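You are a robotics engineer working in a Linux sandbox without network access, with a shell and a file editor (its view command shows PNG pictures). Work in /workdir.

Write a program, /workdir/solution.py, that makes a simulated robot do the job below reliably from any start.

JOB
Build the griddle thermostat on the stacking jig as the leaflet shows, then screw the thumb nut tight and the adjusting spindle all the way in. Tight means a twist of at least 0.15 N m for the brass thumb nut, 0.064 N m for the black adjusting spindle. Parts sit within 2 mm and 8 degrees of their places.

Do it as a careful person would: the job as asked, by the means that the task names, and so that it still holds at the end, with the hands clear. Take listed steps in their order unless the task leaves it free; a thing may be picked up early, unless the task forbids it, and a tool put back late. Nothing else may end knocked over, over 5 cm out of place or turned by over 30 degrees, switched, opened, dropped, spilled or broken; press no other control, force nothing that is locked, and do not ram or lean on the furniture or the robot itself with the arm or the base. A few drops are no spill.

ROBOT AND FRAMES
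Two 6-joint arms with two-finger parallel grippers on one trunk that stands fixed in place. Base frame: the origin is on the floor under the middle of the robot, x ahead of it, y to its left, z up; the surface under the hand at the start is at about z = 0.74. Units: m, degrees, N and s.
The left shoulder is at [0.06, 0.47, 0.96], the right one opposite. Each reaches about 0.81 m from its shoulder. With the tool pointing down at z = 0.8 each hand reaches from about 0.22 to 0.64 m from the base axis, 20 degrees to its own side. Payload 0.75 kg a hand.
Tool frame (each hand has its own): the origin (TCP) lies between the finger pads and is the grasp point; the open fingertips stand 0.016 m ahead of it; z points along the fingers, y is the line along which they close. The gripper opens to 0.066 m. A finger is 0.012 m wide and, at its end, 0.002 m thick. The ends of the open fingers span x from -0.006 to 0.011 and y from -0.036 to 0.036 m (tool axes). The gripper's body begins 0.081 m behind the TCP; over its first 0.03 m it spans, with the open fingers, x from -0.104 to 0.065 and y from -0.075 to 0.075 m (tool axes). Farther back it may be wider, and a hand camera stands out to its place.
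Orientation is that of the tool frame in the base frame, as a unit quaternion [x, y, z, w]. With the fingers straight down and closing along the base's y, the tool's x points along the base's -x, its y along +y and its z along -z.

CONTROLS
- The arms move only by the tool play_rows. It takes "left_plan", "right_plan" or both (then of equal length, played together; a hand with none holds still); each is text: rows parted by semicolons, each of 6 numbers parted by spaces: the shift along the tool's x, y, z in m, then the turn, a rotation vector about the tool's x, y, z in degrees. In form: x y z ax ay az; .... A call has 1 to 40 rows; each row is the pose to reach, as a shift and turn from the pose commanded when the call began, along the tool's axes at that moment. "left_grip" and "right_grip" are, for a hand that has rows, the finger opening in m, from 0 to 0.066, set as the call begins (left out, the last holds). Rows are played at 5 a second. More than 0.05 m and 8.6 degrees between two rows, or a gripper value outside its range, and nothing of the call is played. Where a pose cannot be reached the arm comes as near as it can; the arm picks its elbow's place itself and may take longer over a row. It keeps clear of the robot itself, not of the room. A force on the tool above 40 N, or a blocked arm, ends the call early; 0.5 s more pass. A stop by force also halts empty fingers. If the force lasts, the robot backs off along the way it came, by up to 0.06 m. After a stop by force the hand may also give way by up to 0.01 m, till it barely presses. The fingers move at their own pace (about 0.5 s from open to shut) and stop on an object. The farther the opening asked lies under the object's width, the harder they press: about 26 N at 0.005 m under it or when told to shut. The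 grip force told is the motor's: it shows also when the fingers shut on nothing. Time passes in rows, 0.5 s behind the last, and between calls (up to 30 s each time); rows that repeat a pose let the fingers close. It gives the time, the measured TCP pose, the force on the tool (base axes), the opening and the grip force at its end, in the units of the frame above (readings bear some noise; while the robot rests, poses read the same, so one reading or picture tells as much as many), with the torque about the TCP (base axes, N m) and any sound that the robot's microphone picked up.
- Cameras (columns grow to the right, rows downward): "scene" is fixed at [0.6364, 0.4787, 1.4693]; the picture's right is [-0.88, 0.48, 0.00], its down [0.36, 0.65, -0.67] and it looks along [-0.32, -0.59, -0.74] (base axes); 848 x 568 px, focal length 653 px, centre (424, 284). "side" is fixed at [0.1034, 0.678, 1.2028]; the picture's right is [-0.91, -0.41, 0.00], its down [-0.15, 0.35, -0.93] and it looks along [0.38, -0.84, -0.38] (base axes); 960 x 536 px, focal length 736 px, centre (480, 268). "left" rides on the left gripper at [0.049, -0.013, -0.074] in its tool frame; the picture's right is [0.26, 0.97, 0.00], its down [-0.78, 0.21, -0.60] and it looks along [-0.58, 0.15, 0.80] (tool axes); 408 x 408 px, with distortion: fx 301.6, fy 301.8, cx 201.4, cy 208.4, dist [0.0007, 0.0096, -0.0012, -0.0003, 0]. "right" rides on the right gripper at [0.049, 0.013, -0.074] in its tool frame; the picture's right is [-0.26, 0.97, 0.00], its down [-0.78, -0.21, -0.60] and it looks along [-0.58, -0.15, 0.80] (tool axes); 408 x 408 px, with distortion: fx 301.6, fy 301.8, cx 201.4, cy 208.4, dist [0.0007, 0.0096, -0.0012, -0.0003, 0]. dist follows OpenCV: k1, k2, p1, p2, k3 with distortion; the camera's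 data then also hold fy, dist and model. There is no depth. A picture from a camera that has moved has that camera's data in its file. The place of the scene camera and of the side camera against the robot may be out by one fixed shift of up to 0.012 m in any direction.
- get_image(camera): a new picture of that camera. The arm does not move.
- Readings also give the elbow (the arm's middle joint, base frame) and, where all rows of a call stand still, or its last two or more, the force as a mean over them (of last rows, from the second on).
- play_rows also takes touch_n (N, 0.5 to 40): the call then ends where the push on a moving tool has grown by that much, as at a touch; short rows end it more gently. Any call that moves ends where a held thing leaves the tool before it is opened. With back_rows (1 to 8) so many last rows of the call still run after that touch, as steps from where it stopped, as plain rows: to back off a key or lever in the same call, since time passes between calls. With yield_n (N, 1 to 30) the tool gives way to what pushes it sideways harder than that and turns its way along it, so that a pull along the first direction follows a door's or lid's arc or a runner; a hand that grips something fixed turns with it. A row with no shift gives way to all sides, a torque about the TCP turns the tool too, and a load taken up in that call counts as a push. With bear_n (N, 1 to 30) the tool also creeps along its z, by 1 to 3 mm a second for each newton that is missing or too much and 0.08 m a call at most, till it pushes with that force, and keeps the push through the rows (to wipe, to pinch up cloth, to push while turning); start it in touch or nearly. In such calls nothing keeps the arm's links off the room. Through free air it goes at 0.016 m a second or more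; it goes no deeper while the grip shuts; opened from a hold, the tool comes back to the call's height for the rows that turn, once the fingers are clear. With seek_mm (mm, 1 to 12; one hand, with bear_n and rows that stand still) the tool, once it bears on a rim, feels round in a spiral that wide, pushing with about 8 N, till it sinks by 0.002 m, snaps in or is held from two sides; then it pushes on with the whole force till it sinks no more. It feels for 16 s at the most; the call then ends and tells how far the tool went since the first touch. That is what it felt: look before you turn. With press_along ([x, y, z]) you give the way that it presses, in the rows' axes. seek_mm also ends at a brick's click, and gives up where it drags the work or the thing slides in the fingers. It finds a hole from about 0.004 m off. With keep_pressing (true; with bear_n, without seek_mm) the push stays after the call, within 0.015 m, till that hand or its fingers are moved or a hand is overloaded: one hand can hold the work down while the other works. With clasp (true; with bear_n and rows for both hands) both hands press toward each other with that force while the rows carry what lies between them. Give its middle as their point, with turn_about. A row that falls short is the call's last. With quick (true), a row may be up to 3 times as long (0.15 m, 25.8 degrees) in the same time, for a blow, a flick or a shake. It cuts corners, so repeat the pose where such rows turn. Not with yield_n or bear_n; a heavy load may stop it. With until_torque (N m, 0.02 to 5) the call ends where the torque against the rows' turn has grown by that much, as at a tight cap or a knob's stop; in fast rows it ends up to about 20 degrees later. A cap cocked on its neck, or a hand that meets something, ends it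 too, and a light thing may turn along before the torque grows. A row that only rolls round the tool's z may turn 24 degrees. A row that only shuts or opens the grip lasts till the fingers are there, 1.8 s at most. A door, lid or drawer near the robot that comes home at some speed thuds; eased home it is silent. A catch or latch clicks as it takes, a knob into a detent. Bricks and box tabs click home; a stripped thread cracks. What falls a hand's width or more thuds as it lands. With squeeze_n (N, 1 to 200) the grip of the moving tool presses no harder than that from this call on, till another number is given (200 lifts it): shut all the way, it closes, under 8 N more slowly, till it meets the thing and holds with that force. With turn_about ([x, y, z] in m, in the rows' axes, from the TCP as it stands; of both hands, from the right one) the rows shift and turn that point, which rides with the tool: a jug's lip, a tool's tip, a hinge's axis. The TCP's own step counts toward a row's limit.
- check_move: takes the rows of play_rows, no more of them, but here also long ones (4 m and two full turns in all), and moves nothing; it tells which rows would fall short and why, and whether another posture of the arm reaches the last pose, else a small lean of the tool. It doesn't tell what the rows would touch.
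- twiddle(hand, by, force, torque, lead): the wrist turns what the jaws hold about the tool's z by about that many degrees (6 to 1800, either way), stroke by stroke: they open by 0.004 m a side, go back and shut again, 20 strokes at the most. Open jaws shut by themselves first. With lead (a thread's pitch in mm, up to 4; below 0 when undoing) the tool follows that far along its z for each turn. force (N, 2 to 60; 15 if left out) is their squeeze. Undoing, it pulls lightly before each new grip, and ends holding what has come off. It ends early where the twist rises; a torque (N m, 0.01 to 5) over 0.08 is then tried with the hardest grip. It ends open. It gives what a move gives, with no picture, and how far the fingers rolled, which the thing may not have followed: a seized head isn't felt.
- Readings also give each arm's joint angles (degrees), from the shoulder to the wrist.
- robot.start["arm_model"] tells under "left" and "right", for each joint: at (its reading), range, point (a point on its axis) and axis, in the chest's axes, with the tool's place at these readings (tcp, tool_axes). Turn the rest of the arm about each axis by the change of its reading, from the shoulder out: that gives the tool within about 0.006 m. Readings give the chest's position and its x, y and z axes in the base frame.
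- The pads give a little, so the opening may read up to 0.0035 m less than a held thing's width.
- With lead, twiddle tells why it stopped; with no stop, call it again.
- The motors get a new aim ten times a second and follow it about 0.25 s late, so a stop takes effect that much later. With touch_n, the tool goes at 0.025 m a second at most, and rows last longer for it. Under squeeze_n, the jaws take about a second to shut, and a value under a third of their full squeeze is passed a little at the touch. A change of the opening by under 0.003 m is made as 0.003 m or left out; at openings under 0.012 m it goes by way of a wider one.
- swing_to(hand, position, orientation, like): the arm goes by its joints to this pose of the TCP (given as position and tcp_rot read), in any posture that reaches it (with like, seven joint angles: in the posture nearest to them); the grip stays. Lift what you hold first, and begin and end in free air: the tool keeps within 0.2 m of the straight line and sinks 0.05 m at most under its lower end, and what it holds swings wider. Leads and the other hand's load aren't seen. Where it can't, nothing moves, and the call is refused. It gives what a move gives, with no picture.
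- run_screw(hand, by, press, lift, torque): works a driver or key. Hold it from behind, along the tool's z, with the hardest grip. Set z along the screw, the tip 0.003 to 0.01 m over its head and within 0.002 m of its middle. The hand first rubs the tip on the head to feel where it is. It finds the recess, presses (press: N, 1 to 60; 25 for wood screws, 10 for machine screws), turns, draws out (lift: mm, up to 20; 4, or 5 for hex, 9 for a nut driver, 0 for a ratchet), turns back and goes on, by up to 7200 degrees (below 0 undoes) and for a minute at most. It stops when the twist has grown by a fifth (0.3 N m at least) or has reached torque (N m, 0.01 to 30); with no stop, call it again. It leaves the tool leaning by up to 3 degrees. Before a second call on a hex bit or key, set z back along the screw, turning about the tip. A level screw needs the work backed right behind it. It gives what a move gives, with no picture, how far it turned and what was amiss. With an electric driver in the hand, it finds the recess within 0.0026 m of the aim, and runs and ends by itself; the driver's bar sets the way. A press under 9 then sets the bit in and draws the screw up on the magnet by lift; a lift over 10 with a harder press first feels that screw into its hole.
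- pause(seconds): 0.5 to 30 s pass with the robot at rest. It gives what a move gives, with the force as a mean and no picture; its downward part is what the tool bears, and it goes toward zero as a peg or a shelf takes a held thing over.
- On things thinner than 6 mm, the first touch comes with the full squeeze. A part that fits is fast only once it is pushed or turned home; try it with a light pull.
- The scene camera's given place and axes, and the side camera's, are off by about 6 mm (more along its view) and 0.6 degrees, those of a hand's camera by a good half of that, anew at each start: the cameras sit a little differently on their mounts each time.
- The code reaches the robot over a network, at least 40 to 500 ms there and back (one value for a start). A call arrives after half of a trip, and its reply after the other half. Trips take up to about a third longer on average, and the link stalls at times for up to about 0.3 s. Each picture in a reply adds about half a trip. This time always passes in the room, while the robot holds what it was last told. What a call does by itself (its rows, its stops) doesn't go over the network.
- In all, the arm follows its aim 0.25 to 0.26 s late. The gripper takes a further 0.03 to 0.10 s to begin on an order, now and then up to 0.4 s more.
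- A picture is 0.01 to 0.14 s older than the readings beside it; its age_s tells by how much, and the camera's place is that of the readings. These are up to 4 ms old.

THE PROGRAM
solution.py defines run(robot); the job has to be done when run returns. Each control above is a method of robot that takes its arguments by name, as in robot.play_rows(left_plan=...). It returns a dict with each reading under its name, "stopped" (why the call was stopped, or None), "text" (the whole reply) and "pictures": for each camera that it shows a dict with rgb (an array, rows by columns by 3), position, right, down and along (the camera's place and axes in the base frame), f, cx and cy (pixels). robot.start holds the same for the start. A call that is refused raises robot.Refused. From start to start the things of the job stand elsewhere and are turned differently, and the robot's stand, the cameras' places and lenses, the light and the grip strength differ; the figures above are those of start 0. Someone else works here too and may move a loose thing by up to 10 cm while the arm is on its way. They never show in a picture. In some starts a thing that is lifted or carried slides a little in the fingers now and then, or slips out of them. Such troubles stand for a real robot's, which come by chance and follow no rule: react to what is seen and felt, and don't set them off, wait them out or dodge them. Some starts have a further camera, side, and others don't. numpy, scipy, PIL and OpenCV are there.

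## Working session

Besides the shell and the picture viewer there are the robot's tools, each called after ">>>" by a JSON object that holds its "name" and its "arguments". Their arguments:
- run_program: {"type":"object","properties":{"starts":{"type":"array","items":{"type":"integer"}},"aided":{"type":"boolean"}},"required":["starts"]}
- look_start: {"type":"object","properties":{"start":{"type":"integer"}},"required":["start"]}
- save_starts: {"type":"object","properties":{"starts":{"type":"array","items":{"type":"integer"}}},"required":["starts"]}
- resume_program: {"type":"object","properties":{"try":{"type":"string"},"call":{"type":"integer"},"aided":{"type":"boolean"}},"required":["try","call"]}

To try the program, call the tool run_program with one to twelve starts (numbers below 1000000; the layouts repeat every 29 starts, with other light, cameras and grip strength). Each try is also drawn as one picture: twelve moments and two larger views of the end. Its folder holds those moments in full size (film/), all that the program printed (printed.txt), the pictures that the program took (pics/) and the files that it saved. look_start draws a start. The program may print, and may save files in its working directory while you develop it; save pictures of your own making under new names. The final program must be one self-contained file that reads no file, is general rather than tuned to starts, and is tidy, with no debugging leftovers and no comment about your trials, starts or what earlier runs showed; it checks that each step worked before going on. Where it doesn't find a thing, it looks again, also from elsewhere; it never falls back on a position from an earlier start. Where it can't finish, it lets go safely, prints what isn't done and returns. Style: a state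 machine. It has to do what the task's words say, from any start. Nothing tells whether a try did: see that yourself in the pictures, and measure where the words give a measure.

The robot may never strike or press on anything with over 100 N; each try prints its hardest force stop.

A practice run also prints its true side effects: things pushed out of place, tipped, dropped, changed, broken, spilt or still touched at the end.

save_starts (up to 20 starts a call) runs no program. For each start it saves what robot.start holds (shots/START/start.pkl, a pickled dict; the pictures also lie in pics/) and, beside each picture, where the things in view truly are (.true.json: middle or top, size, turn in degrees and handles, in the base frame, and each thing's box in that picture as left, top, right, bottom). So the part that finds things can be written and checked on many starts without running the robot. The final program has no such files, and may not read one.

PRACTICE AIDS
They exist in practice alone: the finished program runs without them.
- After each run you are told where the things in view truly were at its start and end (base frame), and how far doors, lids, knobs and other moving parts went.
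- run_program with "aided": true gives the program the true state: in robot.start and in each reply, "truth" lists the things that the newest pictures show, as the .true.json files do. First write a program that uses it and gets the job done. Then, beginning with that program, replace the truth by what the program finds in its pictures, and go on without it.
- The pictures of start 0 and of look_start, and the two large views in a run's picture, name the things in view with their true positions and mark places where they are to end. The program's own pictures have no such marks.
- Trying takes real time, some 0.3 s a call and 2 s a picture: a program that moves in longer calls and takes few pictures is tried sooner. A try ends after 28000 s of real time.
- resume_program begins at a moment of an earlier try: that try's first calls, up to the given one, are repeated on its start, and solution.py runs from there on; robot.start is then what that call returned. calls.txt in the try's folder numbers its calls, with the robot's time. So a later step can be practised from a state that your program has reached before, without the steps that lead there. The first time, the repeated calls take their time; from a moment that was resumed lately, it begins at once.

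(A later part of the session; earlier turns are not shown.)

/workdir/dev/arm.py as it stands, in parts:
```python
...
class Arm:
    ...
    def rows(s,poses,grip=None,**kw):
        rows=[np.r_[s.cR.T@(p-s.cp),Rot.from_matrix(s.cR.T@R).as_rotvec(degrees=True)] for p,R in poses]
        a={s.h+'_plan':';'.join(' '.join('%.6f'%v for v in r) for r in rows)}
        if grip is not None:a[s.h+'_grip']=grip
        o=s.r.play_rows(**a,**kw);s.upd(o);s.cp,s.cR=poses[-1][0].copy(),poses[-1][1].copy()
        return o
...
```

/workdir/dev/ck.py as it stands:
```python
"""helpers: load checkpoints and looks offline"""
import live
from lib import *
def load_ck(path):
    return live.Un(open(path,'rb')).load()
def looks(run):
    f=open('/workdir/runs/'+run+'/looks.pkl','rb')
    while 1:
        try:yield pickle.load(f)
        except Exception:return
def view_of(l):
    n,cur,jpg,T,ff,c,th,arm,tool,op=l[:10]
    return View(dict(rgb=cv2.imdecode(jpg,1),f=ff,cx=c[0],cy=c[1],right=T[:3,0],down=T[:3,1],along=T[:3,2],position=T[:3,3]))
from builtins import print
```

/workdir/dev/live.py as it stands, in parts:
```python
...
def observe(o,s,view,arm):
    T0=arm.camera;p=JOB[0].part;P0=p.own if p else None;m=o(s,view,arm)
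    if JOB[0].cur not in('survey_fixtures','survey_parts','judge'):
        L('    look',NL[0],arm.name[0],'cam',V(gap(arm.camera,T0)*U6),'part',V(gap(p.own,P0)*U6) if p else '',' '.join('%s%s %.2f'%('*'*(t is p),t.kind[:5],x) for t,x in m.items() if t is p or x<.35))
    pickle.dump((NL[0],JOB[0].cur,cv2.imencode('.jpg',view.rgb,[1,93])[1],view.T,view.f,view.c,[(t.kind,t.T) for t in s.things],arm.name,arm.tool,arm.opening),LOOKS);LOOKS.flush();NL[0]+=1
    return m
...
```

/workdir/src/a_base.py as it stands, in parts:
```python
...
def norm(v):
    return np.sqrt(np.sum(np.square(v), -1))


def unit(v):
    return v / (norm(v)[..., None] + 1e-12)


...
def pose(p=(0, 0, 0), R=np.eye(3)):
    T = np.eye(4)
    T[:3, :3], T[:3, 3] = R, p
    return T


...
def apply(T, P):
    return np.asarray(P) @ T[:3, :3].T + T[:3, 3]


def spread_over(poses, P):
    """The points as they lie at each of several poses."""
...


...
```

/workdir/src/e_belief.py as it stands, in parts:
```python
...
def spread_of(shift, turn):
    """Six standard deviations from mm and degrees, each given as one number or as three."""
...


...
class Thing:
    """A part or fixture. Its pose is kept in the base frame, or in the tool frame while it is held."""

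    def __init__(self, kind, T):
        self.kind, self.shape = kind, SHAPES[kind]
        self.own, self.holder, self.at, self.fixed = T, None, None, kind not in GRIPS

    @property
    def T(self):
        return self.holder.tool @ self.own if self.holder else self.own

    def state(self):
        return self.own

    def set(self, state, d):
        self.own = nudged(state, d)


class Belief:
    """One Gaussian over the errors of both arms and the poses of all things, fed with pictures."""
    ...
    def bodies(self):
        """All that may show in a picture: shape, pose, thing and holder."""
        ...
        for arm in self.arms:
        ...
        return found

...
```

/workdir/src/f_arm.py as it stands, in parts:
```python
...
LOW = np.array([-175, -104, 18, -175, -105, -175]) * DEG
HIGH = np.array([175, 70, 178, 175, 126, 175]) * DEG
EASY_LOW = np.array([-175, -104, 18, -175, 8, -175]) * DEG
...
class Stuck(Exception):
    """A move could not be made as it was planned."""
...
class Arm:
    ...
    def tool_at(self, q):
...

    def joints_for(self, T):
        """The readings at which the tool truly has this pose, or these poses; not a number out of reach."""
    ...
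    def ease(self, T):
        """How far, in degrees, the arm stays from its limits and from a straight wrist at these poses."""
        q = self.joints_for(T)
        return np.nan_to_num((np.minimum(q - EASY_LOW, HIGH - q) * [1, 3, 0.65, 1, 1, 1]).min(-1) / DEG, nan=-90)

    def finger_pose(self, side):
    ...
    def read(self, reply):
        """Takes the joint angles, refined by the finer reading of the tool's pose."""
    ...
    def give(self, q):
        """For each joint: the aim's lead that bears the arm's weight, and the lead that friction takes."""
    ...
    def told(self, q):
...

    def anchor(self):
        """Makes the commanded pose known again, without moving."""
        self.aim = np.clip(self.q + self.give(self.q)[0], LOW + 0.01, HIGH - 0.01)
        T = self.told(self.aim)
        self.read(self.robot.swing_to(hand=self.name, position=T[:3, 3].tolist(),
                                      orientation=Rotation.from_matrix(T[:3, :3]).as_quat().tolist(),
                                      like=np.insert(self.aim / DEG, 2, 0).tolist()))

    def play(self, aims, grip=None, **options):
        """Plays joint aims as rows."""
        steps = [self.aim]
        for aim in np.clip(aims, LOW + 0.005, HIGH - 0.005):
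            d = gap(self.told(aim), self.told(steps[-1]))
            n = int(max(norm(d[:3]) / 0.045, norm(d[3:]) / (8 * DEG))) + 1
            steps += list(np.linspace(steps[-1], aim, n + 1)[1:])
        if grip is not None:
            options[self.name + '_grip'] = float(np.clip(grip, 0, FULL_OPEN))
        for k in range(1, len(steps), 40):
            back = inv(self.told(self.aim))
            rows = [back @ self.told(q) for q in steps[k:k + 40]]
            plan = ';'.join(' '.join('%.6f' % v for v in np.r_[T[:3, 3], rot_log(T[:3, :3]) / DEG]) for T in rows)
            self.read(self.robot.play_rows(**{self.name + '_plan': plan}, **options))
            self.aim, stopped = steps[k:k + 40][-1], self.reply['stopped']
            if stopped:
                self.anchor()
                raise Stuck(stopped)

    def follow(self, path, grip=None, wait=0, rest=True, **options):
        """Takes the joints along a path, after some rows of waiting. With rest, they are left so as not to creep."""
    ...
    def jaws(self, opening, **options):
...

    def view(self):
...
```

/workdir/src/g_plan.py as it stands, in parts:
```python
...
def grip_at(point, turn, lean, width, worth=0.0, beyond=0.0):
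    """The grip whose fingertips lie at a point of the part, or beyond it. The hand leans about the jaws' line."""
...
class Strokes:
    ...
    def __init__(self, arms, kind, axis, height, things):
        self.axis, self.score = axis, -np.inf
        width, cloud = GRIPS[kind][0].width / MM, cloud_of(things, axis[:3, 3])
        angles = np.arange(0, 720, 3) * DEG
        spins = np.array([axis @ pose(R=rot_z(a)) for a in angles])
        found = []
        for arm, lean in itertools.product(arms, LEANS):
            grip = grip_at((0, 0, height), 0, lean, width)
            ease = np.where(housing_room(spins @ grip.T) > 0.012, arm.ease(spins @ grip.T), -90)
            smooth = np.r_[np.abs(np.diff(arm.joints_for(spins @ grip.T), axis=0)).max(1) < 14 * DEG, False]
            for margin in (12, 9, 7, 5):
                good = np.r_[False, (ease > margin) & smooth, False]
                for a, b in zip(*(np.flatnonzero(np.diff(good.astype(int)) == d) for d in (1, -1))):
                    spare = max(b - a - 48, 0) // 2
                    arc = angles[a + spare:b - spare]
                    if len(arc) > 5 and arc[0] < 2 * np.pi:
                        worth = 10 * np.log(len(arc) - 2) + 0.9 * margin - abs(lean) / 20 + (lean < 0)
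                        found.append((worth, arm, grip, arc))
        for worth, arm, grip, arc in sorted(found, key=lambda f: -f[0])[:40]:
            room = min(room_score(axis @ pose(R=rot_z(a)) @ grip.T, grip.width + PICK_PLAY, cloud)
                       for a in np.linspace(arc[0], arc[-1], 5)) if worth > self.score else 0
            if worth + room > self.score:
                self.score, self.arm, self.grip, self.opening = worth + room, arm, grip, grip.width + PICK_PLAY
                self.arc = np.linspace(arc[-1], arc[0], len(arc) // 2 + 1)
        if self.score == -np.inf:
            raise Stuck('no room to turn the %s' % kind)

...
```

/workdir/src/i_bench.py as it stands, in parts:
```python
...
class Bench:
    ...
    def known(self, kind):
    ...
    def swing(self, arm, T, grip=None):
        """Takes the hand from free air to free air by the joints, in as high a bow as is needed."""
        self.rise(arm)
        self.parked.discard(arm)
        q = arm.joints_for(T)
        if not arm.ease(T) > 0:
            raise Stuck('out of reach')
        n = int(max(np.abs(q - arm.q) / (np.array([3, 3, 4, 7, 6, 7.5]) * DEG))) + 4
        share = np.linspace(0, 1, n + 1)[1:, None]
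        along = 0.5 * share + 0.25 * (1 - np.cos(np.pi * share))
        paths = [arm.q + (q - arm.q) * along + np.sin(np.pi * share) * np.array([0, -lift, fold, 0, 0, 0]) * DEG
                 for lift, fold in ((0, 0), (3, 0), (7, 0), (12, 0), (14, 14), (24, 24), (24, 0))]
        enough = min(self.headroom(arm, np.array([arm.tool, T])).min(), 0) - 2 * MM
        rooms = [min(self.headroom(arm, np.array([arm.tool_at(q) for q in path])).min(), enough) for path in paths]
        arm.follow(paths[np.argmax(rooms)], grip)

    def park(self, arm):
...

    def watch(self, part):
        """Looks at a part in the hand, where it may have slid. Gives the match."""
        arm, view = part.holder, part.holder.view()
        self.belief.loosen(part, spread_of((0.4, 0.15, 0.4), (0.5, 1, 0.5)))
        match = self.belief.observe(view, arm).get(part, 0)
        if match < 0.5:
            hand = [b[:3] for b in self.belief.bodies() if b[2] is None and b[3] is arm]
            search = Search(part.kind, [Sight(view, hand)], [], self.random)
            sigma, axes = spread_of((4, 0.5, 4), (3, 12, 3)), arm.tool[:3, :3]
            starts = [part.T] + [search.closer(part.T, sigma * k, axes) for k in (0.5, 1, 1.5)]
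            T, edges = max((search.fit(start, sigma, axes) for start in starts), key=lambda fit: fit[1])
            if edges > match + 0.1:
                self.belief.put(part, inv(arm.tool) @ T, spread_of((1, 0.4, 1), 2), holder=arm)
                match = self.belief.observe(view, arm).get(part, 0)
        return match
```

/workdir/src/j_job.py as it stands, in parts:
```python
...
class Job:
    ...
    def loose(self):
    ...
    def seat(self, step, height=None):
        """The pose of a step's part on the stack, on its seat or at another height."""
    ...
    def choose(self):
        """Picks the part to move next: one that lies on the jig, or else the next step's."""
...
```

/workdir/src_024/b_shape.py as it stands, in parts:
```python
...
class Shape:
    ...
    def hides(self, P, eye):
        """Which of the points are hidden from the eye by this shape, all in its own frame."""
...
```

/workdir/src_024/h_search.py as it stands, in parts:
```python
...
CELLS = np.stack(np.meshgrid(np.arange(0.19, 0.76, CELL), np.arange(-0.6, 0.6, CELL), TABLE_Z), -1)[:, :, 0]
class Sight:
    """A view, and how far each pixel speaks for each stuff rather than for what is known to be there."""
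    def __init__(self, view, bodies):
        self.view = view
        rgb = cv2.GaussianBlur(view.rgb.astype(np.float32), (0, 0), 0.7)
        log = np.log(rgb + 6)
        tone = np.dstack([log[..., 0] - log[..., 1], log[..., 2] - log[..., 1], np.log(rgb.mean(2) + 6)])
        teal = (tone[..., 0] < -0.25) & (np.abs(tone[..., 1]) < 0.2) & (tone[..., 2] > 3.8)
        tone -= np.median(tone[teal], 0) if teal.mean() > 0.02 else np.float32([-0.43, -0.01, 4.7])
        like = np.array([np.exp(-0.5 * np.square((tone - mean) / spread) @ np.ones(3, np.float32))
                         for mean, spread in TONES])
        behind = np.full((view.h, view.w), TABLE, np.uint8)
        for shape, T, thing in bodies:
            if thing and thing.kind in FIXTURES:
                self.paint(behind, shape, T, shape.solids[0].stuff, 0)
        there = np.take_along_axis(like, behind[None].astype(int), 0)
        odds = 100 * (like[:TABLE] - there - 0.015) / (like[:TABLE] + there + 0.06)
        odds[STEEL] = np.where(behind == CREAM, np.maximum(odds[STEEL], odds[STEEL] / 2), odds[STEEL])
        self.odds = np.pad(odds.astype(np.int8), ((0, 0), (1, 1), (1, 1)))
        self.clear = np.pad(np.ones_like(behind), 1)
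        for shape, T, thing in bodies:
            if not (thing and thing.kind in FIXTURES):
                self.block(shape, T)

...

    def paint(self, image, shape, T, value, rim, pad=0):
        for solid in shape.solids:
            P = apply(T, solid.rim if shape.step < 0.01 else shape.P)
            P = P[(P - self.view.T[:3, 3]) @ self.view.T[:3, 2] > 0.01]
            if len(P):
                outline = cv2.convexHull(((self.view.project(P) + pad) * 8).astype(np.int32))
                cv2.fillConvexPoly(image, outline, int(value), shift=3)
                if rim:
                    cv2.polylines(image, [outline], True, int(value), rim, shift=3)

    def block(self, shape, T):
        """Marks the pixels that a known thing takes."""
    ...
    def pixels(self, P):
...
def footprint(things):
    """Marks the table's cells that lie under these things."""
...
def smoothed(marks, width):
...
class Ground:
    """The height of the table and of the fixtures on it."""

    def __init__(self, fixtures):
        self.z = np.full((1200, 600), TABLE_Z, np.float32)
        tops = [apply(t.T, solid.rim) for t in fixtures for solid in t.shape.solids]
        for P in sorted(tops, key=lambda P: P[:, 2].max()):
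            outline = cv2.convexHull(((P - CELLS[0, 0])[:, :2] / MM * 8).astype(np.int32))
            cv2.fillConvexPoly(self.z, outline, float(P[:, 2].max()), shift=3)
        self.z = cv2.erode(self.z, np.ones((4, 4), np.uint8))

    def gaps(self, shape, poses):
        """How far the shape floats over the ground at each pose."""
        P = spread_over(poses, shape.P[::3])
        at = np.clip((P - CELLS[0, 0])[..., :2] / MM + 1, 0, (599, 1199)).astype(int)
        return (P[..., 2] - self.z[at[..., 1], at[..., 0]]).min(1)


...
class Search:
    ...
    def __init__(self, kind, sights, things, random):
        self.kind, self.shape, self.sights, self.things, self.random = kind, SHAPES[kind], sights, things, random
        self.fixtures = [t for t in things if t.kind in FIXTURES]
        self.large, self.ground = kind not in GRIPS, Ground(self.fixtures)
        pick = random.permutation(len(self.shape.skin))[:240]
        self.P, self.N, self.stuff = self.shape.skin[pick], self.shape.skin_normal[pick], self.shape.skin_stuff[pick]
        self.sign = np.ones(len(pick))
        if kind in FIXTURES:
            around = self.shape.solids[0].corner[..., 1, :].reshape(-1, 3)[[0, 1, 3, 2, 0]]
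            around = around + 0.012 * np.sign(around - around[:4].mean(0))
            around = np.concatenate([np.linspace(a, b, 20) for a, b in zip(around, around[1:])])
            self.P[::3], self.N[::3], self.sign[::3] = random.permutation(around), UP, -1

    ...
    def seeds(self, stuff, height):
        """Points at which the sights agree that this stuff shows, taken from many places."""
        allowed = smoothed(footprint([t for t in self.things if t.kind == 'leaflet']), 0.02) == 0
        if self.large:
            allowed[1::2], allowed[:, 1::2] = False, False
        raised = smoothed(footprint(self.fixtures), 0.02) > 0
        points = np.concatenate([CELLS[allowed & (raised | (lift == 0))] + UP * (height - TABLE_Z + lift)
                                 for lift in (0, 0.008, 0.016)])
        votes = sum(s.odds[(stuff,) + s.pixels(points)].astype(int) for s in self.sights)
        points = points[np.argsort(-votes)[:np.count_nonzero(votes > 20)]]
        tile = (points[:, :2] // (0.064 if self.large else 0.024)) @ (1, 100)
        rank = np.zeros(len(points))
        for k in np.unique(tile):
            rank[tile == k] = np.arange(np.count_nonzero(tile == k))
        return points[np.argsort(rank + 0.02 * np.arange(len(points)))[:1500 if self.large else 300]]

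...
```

View /workdir/v/a.png

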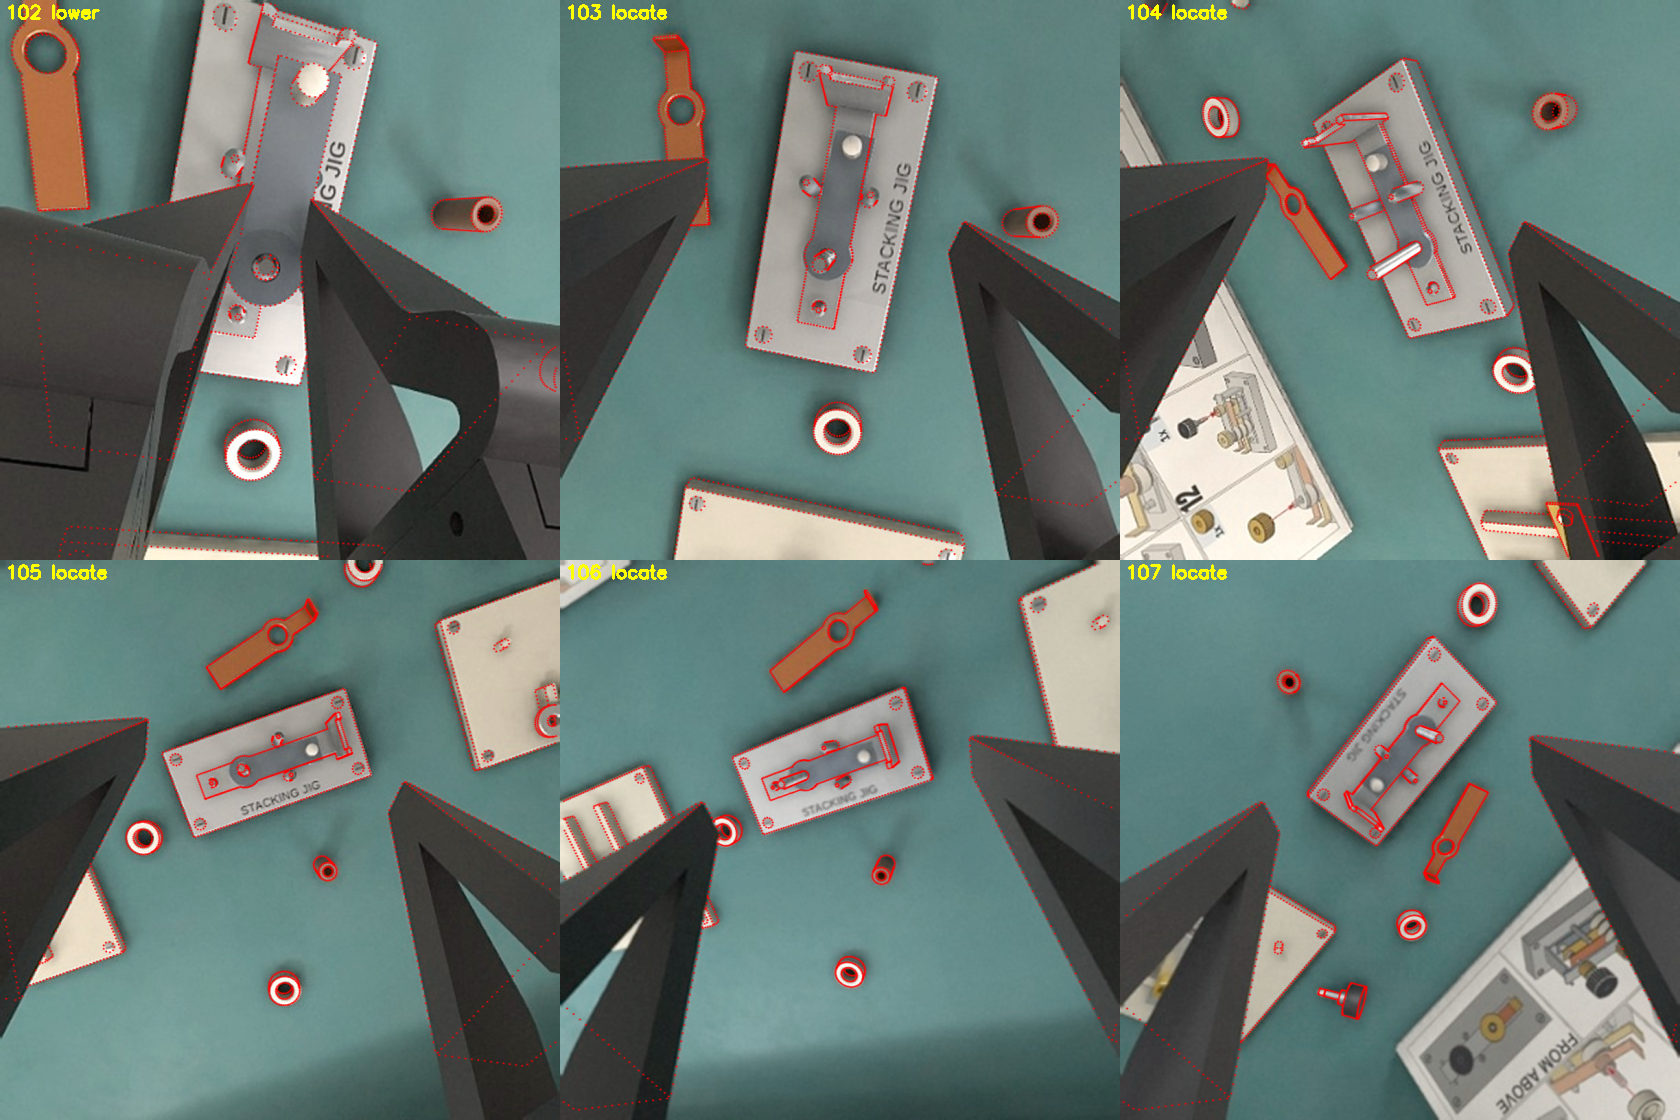

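```bash
cd /workdir && sed -n 296,345p runs/026_start29/log.txt | cut -c1-190; for s in 29 34 37 39; do tail -2 runs/026_start$s/printed.txt | cut -c1-300; grep -c "dip False" runs/026_start$s/log.txt; grep CHECK runs/026_start$s/log.txt | cut -c1-80; done
```

```text
     finds [330.3 42.9 746.1] y101 t4 c0.80 e0.86 w1.21 | [330.3 42.9 745.9] y100 t3 c0.80 e0.86 w1.21 | [330.1 42.8 746.3] y101 t4 c0.80 e0.88 w1.20
   find 1 in 2 : copper [330.3 42.9 746.1] y101 t4 1.0s
    look 169 r cam [-0.1 0.1 -0.1 0.0 -0.0 0.0] part [0.0 0.0 0.0 0.0 0.0 0.0] 
    look 170 r cam [-0.1 -0.0 -0.2 0.0 -0.1 0.0] part [0.0 0.0 0.0 0.0 0.0 0.0] 
== plan n332 t766 cpu83 copper copper
   carry goal left score -4.5 tip [-25.4 0.0 3.7] z [ 0.    0.34 -0.94] w1 to [504.0 -8.0 774.9] y-90
== pick n332 t766 cpu83 copper copper
    glide n335 l err [0.8 1.0 0.5 0.1 0.1 -0.1] F [0.2 -0.3 -0.2] op 10.6 ease 17
    look 171 l cam [-0.1 0.0 -0.3 -0.0 -0.0 0.0] part [0.3 0.5 0.0 0.1 -0.0 0.1] *coppe 0.85
    glide n337 l err [0.3 0.7 -2.3 0.1 0.0 0.0] F [3.9 -5.2 -2.1] op 10.6 ease 17
    look 172 l cam [-0.1 0.2 -0.0 -0.0 -0.0 0.0] part [0.1 -0.3 0.0 -0.0 -0.0 -0.0] *coppe 0.78
    glide n339 l err [1.0 -0.5 -0.9 -0.1 -0.2 -0.0] F [6.6 -9.8 -1.4] op 10.6 ease 17
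    glide n340 l err [0.3 1.1 -0.2 0.2 0.1 0.1] F [1.3 -1.0 -1.7] op 10.6 ease 17
    glide n342 l err [1.3 -1.7 0.9 -0.2 -0.2 0.1] F [6.0 -8.8 -1.7] op 0.2 ease 17
    look 173 l cam [-0.0 0.0 0.0 -0.0 -0.0 -0.0] part [0.5 0.0 -0.5 -0.2 -0.4 -0.3] *coppe 0.87
== route n343 t796 cpu83 copper copper
   carry goal left score -1.1 tip [-25.5 -0.9 2.6] z [-0.    0.35 -0.94] w1 to [504.0 -8.0 776.9] y-90
== thread n343 t796 cpu83 copper copper
   !! n344 stopped in row 8 (left hand): the held thing left the tool; the commanded pose is now the measured one ['stopped in row 8 (left hand): the held thing left the tool; the commanded 
thread: stopped in row 8 (left hand): the held thing left the tool; the commanded pose is now the measured one
== recover n345 t800 cpu83 copper copper
    look 174 l cam [0.0 0.0 0.0 0.0 0.0 0.0] part [0.0 0.0 0.0 0.0 0.0 0.0] *coppe 0.05
    glide n348 l err [0.5 0.3 1.3 0.1 -0.2 -0.0] F [-0.2 1.5 -3.3] op 8.0 ease 13
== choose n348 t804 cpu84 copper copper
== locate n348 t804 cpu84 copper copper
    look 175 l cam [-0.3 -0.0 0.0 0.0 0.0 -0.1] part [0.0 0.0 0.0 0.0 0.0 0.0] 
    look 176 l cam [-0.1 0.0 0.3 -0.0 -0.0 0.1] part [0.0 0.0 0.0 0.0 0.0 0.0] 
     finds [342.9 11.9 745.8] y121 t3 c0.72 e0.82 w1.15 | [342.8 11.9 745.8] y121 t3 c0.72 e0.83 w1.12 | [342.8 11.9 745.8] y121 t3 c0.72 e0.83 w1.12
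   find 1 in 2 : copper [342.9 11.9 745.8] y121 t3 0.9s
    look 177 l cam [-0.3 -0.1 -0.2 0.0 -0.0 -0.1] part [0.0 0.0 0.0 0.0 0.0 0.0] 
    look 178 l cam [-0.2 0.2 -0.0 -0.0 -0.1 0.0] part [0.0 0.0 0.0 0.0 0.0 0.0] 
== plan n352 t811 cpu85 copper copper
   carry goal right score -7.1 tip [11.0 0.0 -0.9] z [-0.24  0.   -0.97] w16 to [504.1 -8.0 776.9] y-90
== pick n352 t811 cpu86 copper copper
    glide n355 r err [-1.2 -1.1 -1.9 -0.4 0.3 0.1] F [-3.2 -3.8 -1.0] op 25.3 ease 16
    look 179 r cam [0.0 0.0 -0.5 -0.0 -0.0 0.0] part [-0.6 -0.1 0.0 0.1 0.0 0.0] *coppe 0.86
    glide n357 r err [-0.8 0.7 -1.3 0.0 0.3 -0.1] F [3.0 6.3 -1.3] op 25.3 ease 17
    look 180 r cam [-0.1 0.1 -0.3 -0.0 -0.0 -0.0] part [0.1 -0.1 0.0 0.0 0.0 0.0] *coppe 0.81
    glide n359 r err [-1.1 -0.0 2.2 -0.2 0.3 0.0] F [-3.2 -7.5 0.8] op 25.3 ease 17
    glide n360 r err [-1.4 -0.6 0.1 -0.2 0.3 -0.2] F [0.0 -0.5 0.1] op 25.1 ease 17
    glide n361 r err [-0.6 0.3 0.6 0.0 0.2 -0.1] F [-3.0 -6.4 -0.8] op 25.3 ease 17
    glide n363 r err [0.3 1.6 3.7 0.4 -0.0 0.2] F [0.4 -0.2 0.0] op 14.7 ease 17
    look 181 r cam [0.0 0.0 0.0 -0.0 0.0 -0.0] part [-0.7 0.0 -0.5 -0.1 -0.6 -0.1] *coppe 0.83
== route n364 t841 cpu86 copper copper
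   carry goal right score -5.2 tip [11.8 -0.0 -0.7] z [-0.25  0.   -0.97] w16 to [504.1 -8.0 776.9] y-90
== thread n364 t841 cpu86 copper copper
    glide n365 r err [-0.6 0.9 0.2 0.2 0.2 0.1] F [4.2 8.5 -0.5] op 14.7 ease 15
    glide n368 r err [0.1 0.2 -1.1 0.2 0.3 -0.1] F [10.2 8.6 -3.1] op 14.7 ease 9
    look 182 r cam [-0.6 0.1 0.7 0.0 -0.0 0.1] part [0.0 0.1 -0.0 -0.4 0.2 0.1] *coppe 0.79
    glide n370 r err [-0.9 -0.0 -3.5 -0.2 0.3 0.0] F [-9.9 -9.6 -0.1] op 14.7 ease 9
left ['nut', 'spindle'] n 638 cpu 109 repeats {'0locate': 2, '0plan': 2, '0pick': 2, '0route': 2, '6locate': 2, '6plan': 2, '6pick': 2, '6route': 2, '6thread': 2, '9check': 11, '9screw': 10, '9stroke': 22}
6
CHECK bracket match 0.61 [ 0.27  0.26  0.1  -0.07  0.04  0.23]
CHECK bimetal match 0.72 [-0.13 -0.07  0.21 -0.29 -0.71 -0.25]
CHECK tube match 0.73 [ 0.28  0.08  0.01  0.11  0.56 -0.21]
CHECK ring match 0.70 [-0.29 -0.12 -0.35  0.13 -1.59  0.11]
CHECK brass match 0.82 [-0.72 -0.71  0.63  0.02 -0.27  1.71]
CHECK ring match 0.89 [ 0.06  0.63 -0.01 -0.8  -0.4   0.04]
CHECK copper match 0.76 [-0.18  0.43  0.78 -0.41 -1.49  0.77]
CHECK ring match 0.77 [-0.33  0.94  0.25 -0.95 -1.5   0.04]
CHECK bridge match 0.71 [-0.03  0.65  0.06  0.13 -0.23  0.53]
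CHECK nut match 0.80 [-0.34  0.07  0.21 -0.34  0.28  0.38]
CHECK nut match 0.25 [-0.07  0.18 -5.99  0.21  0.04  0.5 ]
CHECK nut match 0.34 [-0.27  0.43 -7.84 -1.15 -0.15  0.5 ]
CHECK nut match 0.36 [-0.28  0.52 -7.97 -1.86 -0.5   0.49]
CHECK nut match 0.36 [-0.35  0.54 -8.13 -3.68 -1.89  0.48]
CHECK nut match 0.31 [-0.38  0.4  -8.06 -4.89 -1.69  0.51]
CHECK nut match 0.38 [-0.38  0.26 -7.95 -5.4  -1.51  0.52]
CHECK nut match 0.36 [-0.32  0.12 -8.   -5.9  -1.42  0.53]
CHECK nut match 0.38 [-0.47  0.06 -8.35 -7.04 -1.09  0.56]
CHECK nut match 0.36 [-0.33  0.27 -8.5  -8.3  -0.38  0.62]
left ['nut', 'spindle'] n 481 cpu 94 repeats {'0locate': 2, '0plan': 2, '0pick': 2, '0route': 2}
4
CHECK bracket match 0.57 [ 0.27 -0.11  0.05 -0.03  0.21 -0.68]
CHECK bimetal match 0.65 [ 0.38 -0.28  0.33  0.01 -0.93  0.04]
CHECK tube match 0.68 [ 0.05 -0.07 -0.24 -0.34  0.01  1.1 ]
CHECK ring match 0.81 [ 0.08  1.19 -0.07 -0.96 -0.23 -0.4 ]
CHECK brass match 0.74 [-0.54  0.07  0.33  0.06 -1.44  2.95]
CHECK ring match 0.86 [ 0.5   0.42  0.37 -0.4   0.23  0.01]
CHECK copper match 0.76 [ 0.07  0.28  0.58 -0.51 -0.91  0.35]
CHECK ring match 0.84 [ 0.49  0.28  0.39 -0.29  0.41  0.05]
CHECK bridge match 0.68 [0.55 0.3  0.3  0.3  0.77 0.09]
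CHECK nut match 0.81 [-0.02  0.13  0.14 -0.16  0.51  0.36]
left ['nut', 'spindle'] n 445 cpu 108 repeats {}
2
CHECK bracket match 0.51 [ 0.15 -0.22  0.02  0.25 -0.46 -0.22]
CHECK bimetal match 0.61 [ 0.31 -0.45 -0.04 -0.64 -0.94  0.  ]
CHECK tube match 0.64 [-0.03 -0.07  0.32  0.03 -0.65  0.33]
CHECK ring match 0.87 [ 0.16 -0.17 -0.21 -0.1   0.28 -0.32]
CHECK brass match 0.70 [ 0.28 -0.53  0.36 -0.02 -1.62 -0.08]
CHECK ring match 0.74 [ 0.29 -0.5   0.9   1.08 -0.14  0.27]
CHECK copper match 0.71 [-0.2   0.37  0.55 -0.25 -2.01  0.27]
CHECK ring match 0.79 [-0.06  0.77  0.4  -0.57 -0.4  -0.17]
CHECK bridge match 0.63 [ 0.16 -0.42  0.08 -0.21 -0.39  0.17]
CHECK nut match 0.78 [-0.18  0.01 -0.16 -0.66  0.51 -0.52]
left ['nut', 'spindle'] n 514 cpu 103 repeats {'1locate': 2, '1plan': 2, '1pick': 2, '1route': 3, '1thread': 2, '1lower': 2, '3locate': 2, '3plan': 2, '3pick': 2}
3
CHECK bracket match 0.59 [ 0.4   0.09 -0.04 -0.12  0.21 -0.13]
CHECK bimetal match 0.58 [ 0.37  0.06  0.29  0.25 -1.42 -1.53]
CHECK tube match 0.69 [ 0.12  0.6  -0.36  0.28 -0.38  0.01]
CHECK ring match 0.81 [ 0.73  0.15 -0.15 -1.02  0.66  0.2 ]
CHECK brass match 0.85 [ 0.3  -0.13  0.45 -0.16 -1.87 -0.43]
CHECK ring match 0.60 [ 0.3   0.9   0.21 -1.87 -0.48  0.08]
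CHECK copper match 0.81 [-0.37  0.29 -0.43 -1.01 -2.17  1.57]
CHECK ring match 0.64 [ 0.14  0.92  0.24 -0.91 -0.69 -0.06]
CHECK bridge match 0.74 [-0.18 -0.34 -0.04  0.15 -0.47 -0.16]
CHECK nut match 0.80 [-0.11  0.04 -0.24  0.19  0.45  0.01]
```

```bash
cd /workdir/dev && export OPENBLAS_NUM_THREADS=1 && cat > t26.py <<'EOF'
from ck import *
import copy
lib_obs=Belief.observe
Belief.observe=lambda s,v,a:s.fit(v,a,[n.state() for n in s.arms+s.things])
def setarm(j,l):
    a=[a for a in j.arms if a.name==l[7]][0];a.q=a.joints_for(l[8]);a.tool=a.tool_at(a.q);a.opening=l[9];return a
def colour(j,view,part):
    eye=view.T[:3,3];sh=part.shape;P=apply(part.T,sh.skin+.2*MM*sh.skin_normal)
    shown=np.sum(unit(eye-P)*(sh.skin_normal@part.T[:3,:3].T),1)>.3
    for shape,T,_,_ in j.belief.bodies():shown&=~shape.hides(apply(inv(T),P),apply(inv(T),eye))
    s=Sight(view,[b[:3] for b in j.belief.bodies() if b[2] and b[2].kind in FIXTURES])
    return s.odds[(sh.skin_stuff,)+s.pixels(P)][shown].mean()/100
for run in sys.argv[1:]:
    LK=list(looks(run));print(run)
    for f in sorted(glob.glob('/workdir/runs/%s/ck*choose.pkl'%run),key=lambda f:int(os.path.basename(f)[2:].split('_')[0])):
        j,n=load_ck(f)
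        if LK[n-1][1]!='check':continue
        out=[]
        for fake in(0,1):
            j,n=load_ck(f);step=j.steps[0] if fake else STEPS[10-len(j.steps)]
            p=[t for t in j.loose() if t.kind==step.kind][0] if fake else j.part
            j.belief.put(p,j.seat(step),spread_of((.4,.4,2.5),(4,4,.01 if p.kind in ROUND else 2.5)),on=j.bench.known('bracket')[0] if p.kind!='bracket' else j.bench.known('jig')[0])
            r=[]
            for l in LK[n-2:n]:
                a=setarm(j,l);v=view_of(l);m=j.belief.observe(v,a).get(p,0);r+=[m,colour(j,v,p)]
            out.append('%-8s e %.2f %.2f c %5.2f %5.2f dz %4.1f'%(p.kind,r[0],r[2],r[1],r[3],gap(p.T,j.seat(step))[2]*1e3))
        print('  true',out[0],'| absent',out[1])
EOF
python3 t26.py 026_start29 026_start34 026_start37 026_start39
```

```text
026_start29
  true bracket  e 0.57 0.60 c -0.00  0.06 dz  0.1 | absent bimetal  e 0.44 0.33 c -0.44 -0.56 dz -0.9
  true bimetal  e 0.72 0.64 c  0.67  0.48 dz  0.1 | absent tube     e 0.22 0.18 c -0.69 -0.86 dz  0.0
  true tube     e 0.49 0.68 c  0.81  0.76 dz -0.4 | absent ring     e 0.29 0.34 c -0.65 -0.59 dz -3.7
  true ring     e 0.62 0.73 c -0.16  0.16 dz -0.1 | absent brass    e 0.26 0.33 c -0.53 -0.81 dz -3.8
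  true brass    e 0.77 0.65 c  0.82  0.78 dz  0.8 | absent ring     e 0.37 0.37 c -0.17 -0.13 dz -4.3
  true ring     e 0.89 0.63 c  0.40  0.29 dz  0.3 | absent copper   e 0.54 0.37 c -0.25 -0.39 dz -0.7
  true copper   e 0.76 0.68 c  0.87  0.79 dz  0.7 | absent ring     e 0.43 0.32 c -0.21 -0.29 dz -0.4
  true ring     e 0.78 0.72 c  0.39  0.44 dz  0.3 | absent bridge   e 0.39 0.17 c -0.22 -0.29 dz -3.2
  true bridge   e 0.64 0.69 c  0.10  0.36 dz  0.1 | absent nut      e 0.43 0.07 c -0.90 -0.77 dz -0.7
026_start34
  true bracket  e 0.48 0.57 c -0.00  0.07 dz -0.0 | absent bimetal  e 0.30 0.29 c -0.61 -0.58 dz -0.0
  true bimetal  e 0.65 0.58 c  0.67  0.51 dz  0.3 | absent tube     e 0.12 0.12 c -0.77 -0.84 dz -0.0
  true tube     e 0.65 0.58 c  0.62  0.78 dz -0.3 | absent ring     e 0.17 0.35 c -0.19 -0.60 dz -2.2
  true ring     e 0.80 0.66 c  0.26  0.03 dz -0.4 | absent brass    e 0.32 0.26 c -0.61 -0.75 dz  0.8
  true brass    e 0.71 0.54 c  0.79  0.78 dz  0.4 | absent ring     e 0.40 0.19 c -0.13 -0.18 dz -1.1
  true ring     e 0.87 0.66 c  0.31  0.21 dz  0.1 | absent copper   e 0.34 0.25 c -0.04 -0.22 dz -3.6
  true copper   e 0.72 0.51 c  0.85  0.79 dz  0.6 | absent ring     e 0.38 0.18 c -0.20 -0.30 dz -0.0
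  true ring     e 0.84 0.69 c  0.38  0.40 dz  0.4 | absent bridge   e 0.34 0.13 c -0.20 -0.23 dz -2.2
  true bridge   e 0.67 0.67 c  0.14  0.34 dz  0.3 | absent nut      e 0.37 0.05 c -0.89 -0.78 dz -0.2
026_start37
  true bracket  e 0.42 0.50 c  0.01  0.04 dz  0.1 | absent bimetal  e 0.35 0.09 c   nan -0.14 dz -1.8
  true bimetal  e 0.61 0.44 c  0.61  0.45 dz -0.6 | absent tube     e 0.34 0.11 c -0.68 -0.85 dz -0.8
  true tube     e 0.54 0.55 c  0.70  0.82 dz  0.3 | absent ring     e 0.29 0.25 c -0.67 -0.55 dz -0.0
  true ring     e 0.87 0.67 c  0.28  0.16 dz -0.1 | absent brass    e 0.35 0.28 c -0.66 -0.75 dz  0.2
  true brass    e 0.63 0.55 c  0.81  0.77 dz  0.3 | absent ring     e 0.42 0.21 c -0.14 -0.09 dz -3.1
  true ring     e 0.74 0.62 c  0.38  0.38 dz  1.4 | absent copper   e 0.44 0.11 c -0.04 -0.15 dz -2.7
  true copper   e 0.65 0.58 c  0.83  0.77 dz  0.6 | absent ring     e 0.37 0.18 c -0.19 -0.22 dz -1.7
  true ring     e 0.79 0.62 c  0.42  0.43 dz  0.4 | absent bridge   e 0.26 0.25 c -0.22 -0.18 dz -0.0
  true bridge   e 0.60 0.60 c  0.10  0.31 dz  0.1 | absent nut      e 0.17 0.06 c -0.82 -0.80 dz -0.0
026_start39
  true bracket  e 0.54 0.58 c  0.14  0.13 dz -0.1 | absent bimetal  e 0.26 0.41 c -0.23 -0.54 dz -0.5
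  true bimetal  e 0.57 0.56 c  0.69  0.55 dz  0.2 | absent tube     e 0.21 0.16 c -0.87 -0.84 dz -0.0
  true tube     e 0.58 0.63 c  0.88  0.76 dz -0.7 | absent ring     e 0.30 0.26 c -0.59 -0.50 dz  0.0
  true ring     e 0.82 0.58 c  0.29  0.05 dz -0.2 | absent brass    e 0.28 0.26 c -0.58 -0.74 dz  0.0
  true brass    e 0.80 0.69 c  0.69  0.77 dz  0.5 | absent ring     e 0.10 0.41 c  0.01 -0.09 dz -2.5
  true ring     e 0.63 0.57 c  0.32  0.30 dz  0.3 | absent copper   e 0.34 0.23 c -0.07 -0.25 dz -3.2
  true copper   e 0.74 0.69 c  0.38  0.81 dz -0.5 | absent ring     e 0.18 0.43 c -0.12 -0.07 dz -6.0
  true ring     e 0.66 0.64 c  0.41  0.44 dz  0.3 | absent bridge   e 0.33 0.10 c -0.24 -0.25 dz -4.0
  true bridge   e 0.74 0.73 c  0.22  0.32 dz  0.1 | absent nut      e 0.30 0.09 c -0.86 -0.78 dz -0.1/workdir/dev/t26.py:12: RuntimeWarning: Mean of empty slice.
  return s.odds[(sh.skin_stuff,)+s.pixels(P)][shown].mean()/100
numpy/_core/_methods.py:144: RuntimeWarning: invalid value encountered in scalar divide
  ret = ret.dtype.type(ret / rcount)
```

```bash
cd /workdir && cp -r src src_026 && python3 - <<'EOF'
import re
def sub(f,a,b,n=1):
    s=open(f).read();assert s.count(a)>=1,(f,a);open(f,'w').write(s.replace(a,b) if n==0 else s.replace(a,b,n))
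F='src/f_arm.py'
sub(F,'''        """How far, in degrees, the arm stays from its limits and from a straight wrist at these poses."""
        q = self.joints_for(T)
        return np.nan_to_num((np.minimum(q - EASY_LOW, HIGH - q) * [1, 3, 0.65, 1, 1, 1]).min(-1) / DEG, nan=-90)
''','''        """How far, in degrees, the arm stays from its limits, a straight wrist and its own base at these poses."""
        q = self.joints_for(T)
        joints = (np.minimum(q - EASY_LOW, HIGH - q) * [1, 3, 0.65, 1, 1, 1]).min(-1) / DEG
        return np.nan_to_num(np.minimum(joints, (norm(T[..., :2, 3] - self.shoulder[:2]) - 0.18) / (2 * MM)), nan=-90)
''')
sub(F,'''    def anchor(self):
        """Makes the commanded pose known again, without moving."""
        self.aim = np.clip(self.q + self.give(self.q)[0], LOW + 0.01, HIGH - 0.01)
        T = self.told(self.aim)
        self.read(self.robot.swing_to(hand=self.name, position=T[:3, 3].tolist(),
                                      orientation=Rotation.from_matrix(T[:3, :3]).as_quat().tolist(),
                                      like=np.insert(self.aim / DEG, 2, 0).tolist()))

    def play(self, aims, grip=None, **options):
        """Plays joint aims as rows."""
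        steps = [self.aim]
        for aim in np.clip(aims, LOW + 0.005, HIGH - 0.005):
            d = gap(self.told(aim), self.told(steps[-1]))
            n = int(max(norm(d[:3]) / 0.045, norm(d[3:]) / (8 * DEG))) + 1
            steps += list(np.linspace(steps[-1], aim, n + 1)[1:])
''','''    def anchor(self, q):
        """Commands these joints outright, so that the pose from which rows count is known."""
        aim = np.clip(q + self.give(q)[0], LOW + 0.01, HIGH - 0.01)
        T = self.told(aim)
        self.read(self.robot.swing_to(hand=self.name, position=T[:3, 3].tolist(),
                                      orientation=Rotation.from_matrix(T[:3, :3]).as_quat().tolist(),
                                      like=np.insert(aim / DEG, 2, 0).tolist()))
        self.aim = aim

    def between(self, start, end):
        """Aims that lead to the end by steps no longer than a row may be."""
        d, middle = gap(self.told(end), self.told(start)), (start + end) / 2
        if norm(d[:3]) < 0.048 and norm(d[3:]) < 8.3 * DEG and np.abs(end - start).max() < 20 * DEG:
            return [end]
        return self.between(start, middle) + self.between(middle, end)

    def play(self, aims, grip=None, **options):
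        """Plays joint aims as rows."""
        steps = [self.aim]
        for aim in np.clip(aims, LOW + 0.005, HIGH - 0.005):
            steps += self.between(steps[-1], aim)
''')
sub(F,'''            if stopped:
                self.anchor()
                raise Stuck(stopped)
''','''            if stopped or np.abs(self.q - self.aim).max() > 12 * DEG:
                self.anchor(self.q)
                raise Stuck(stopped or 'the %s arm did not follow' % self.name)
''')
F='src/i_bench.py'
sub(F,'''        arm.follow(paths[np.argmax(rooms)], grip)
''','''        if arm.q[4] > 0:
            arm.follow(paths[np.argmax(rooms)], grip)
        else:
            arm.jaws(grip)
        arm.anchor(q)
''')
sub(F,'''    def watch(self, part):''','''    def presence(self, part, view, arm):
        """Fits a picture, and gives how well its edges and colours bear out that the part is there: 0.4 or more if so."""
        match, shape = self.belief.observe(view, arm).get(part, 0), part.shape
        eye, P = view.T[:3, 3], apply(part.T, shape.skin + 0.2 * MM * shape.skin_normal)
        shown = np.sum(unit(eye - P) * (shape.skin_normal @ part.T[:3, :3].T), 1) > 0.3
        for other, T, _, _ in self.belief.bodies():
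            shown &= ~other.hides(apply(inv(T), P), apply(inv(T), eye))
        sight = Sight(view, [(t.shape, t.T, t) for t in self.things if t.kind in FIXTURES])
        return match + 0.005 * sight.odds[(shape.skin_stuff,) + sight.pixels(P)][shown].sum() / (shown.sum() + 3)

    def watch(self, part):''')
F='src/g_plan.py'
sub(F,'grip = grip_at((0, 0, height), 0, lean, width)\n            ease','grip = grip_at((-6 * np.sin(lean * DEG), 0, height), 0, lean, width)\n            ease')
F='src/h_search.py'
sub(F,'''        for shape, T, thing in bodies:
            if thing and thing.kind in FIXTURES:
                self.paint(behind, shape, T, shape.solids[0].stuff, 0)
''','''        for shape, T, thing in sorted(bodies, key=lambda body: body[1][2, 3]):
            if thing and thing.ground:
                self.paint(behind, shape, T)
''')
sub(F,'''            if not (thing and thing.kind in FIXTURES):
                self.block(shape, T)''','''            if not (thing and thing.ground):
                self.block(shape, T)''')
sub(F,'''    def paint(self, image, shape, T, value, rim, pad=0):
        for solid in shape.solids:
''','''    def paint(self, image, shape, T, value=None, rim=0, pad=0):
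        """Fills in the shape with a value, or else with its stuffs."""
        for solid in shape.solids:
''')
sub(F,'''                cv2.fillConvexPoly(image, outline, int(value), shift=3)
                if rim:
                    cv2.polylines(image, [outline], True, int(value), rim, shift=3)''','''                cv2.fillConvexPoly(image, outline, solid.stuff if value is None else value, shift=3)
                if rim:
                    cv2.polylines(image, [outline], True, value, rim, shift=3)''')
sub(F,'''    """The height of the table and of the fixtures on it."""''','''    """The height of the table and of what is fixed on it."""''')
sub(F,'''    def gaps(self, shape, poses):
        """How far the shape floats over the ground at each pose."""
        P = spread_over(poses, shape.P[::3])
        at = np.clip((P - CELLS[0, 0])[..., :2] / MM + 1, 0, (599, 1199)).astype(int)
        return (P[..., 2] - self.z[at[..., 1], at[..., 0]]).min(1)
''','''    def under(self, P):
        at = np.clip((P - CELLS[0, 0])[..., :2] / MM + 1, 0, (599, 1199)).astype(int)
        return self.z[at[..., 1], at[..., 0]]

    def gaps(self, shape, poses):
        """How far the shape floats over the ground at each pose."""
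        P = spread_over(poses, shape.P[::3])
        return (P[..., 2] - self.under(P)).min(1)
''')
sub(F,"self.fixtures = [t for t in things if t.kind in FIXTURES]","self.fixtures = [t for t in things if t.ground]")
sub(F,'''        raised = smoothed(footprint(self.fixtures), 0.02) > 0
        points = np.concatenate([CELLS[allowed & (raised | (lift == 0))] + UP * (height - TABLE_Z + lift)
                                 for lift in (0, 0.008, 0.016)])
''','''        raised = cv2.dilate(self.ground.under(CELLS), np.ones((5, 5))) - TABLE_Z
        points = np.concatenate([CELLS[allowed & (raised > lift - 0.009 if lift else True)] + UP * (height - TABLE_Z + lift)
                                 for lift in np.arange(0, 0.05, 0.008)])
''')
sub('src/e_belief.py','''    def state(self):
        return self.own
''','''    @property
    def ground(self):
        """Whether loose parts may lie on it."""
        return self.fixed and self.kind != 'leaflet'

    def state(self):
        return self.own
''')
sub(F,"raised > lift - 0.009 if lift else True","raised >= lift - 0.007")
EOF
grep -n "raised" src/h_search.py
```

```text
82:    raised = footprint([t for t in things if t.kind in FIXTURES])
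83:    P = CELLS + UP * (0.003 + 0.012 * raised[..., None])
84:    bare, seen = np.zeros((2,) + raised.shape, bool)
91:    small = smoothed(odd, 0.012) * np.maximum(1 - 4 * smoothed(odd, 0.12), 0) * (1 - 0.5 * raised)
177:        raised = cv2.dilate(self.ground.under(CELLS), np.ones((5, 5))) - TABLE_Z
178:        points = np.concatenate([CELLS[allowed & (raised >= lift - 0.007)] + UP * (height - TABLE_Z + lift)
```

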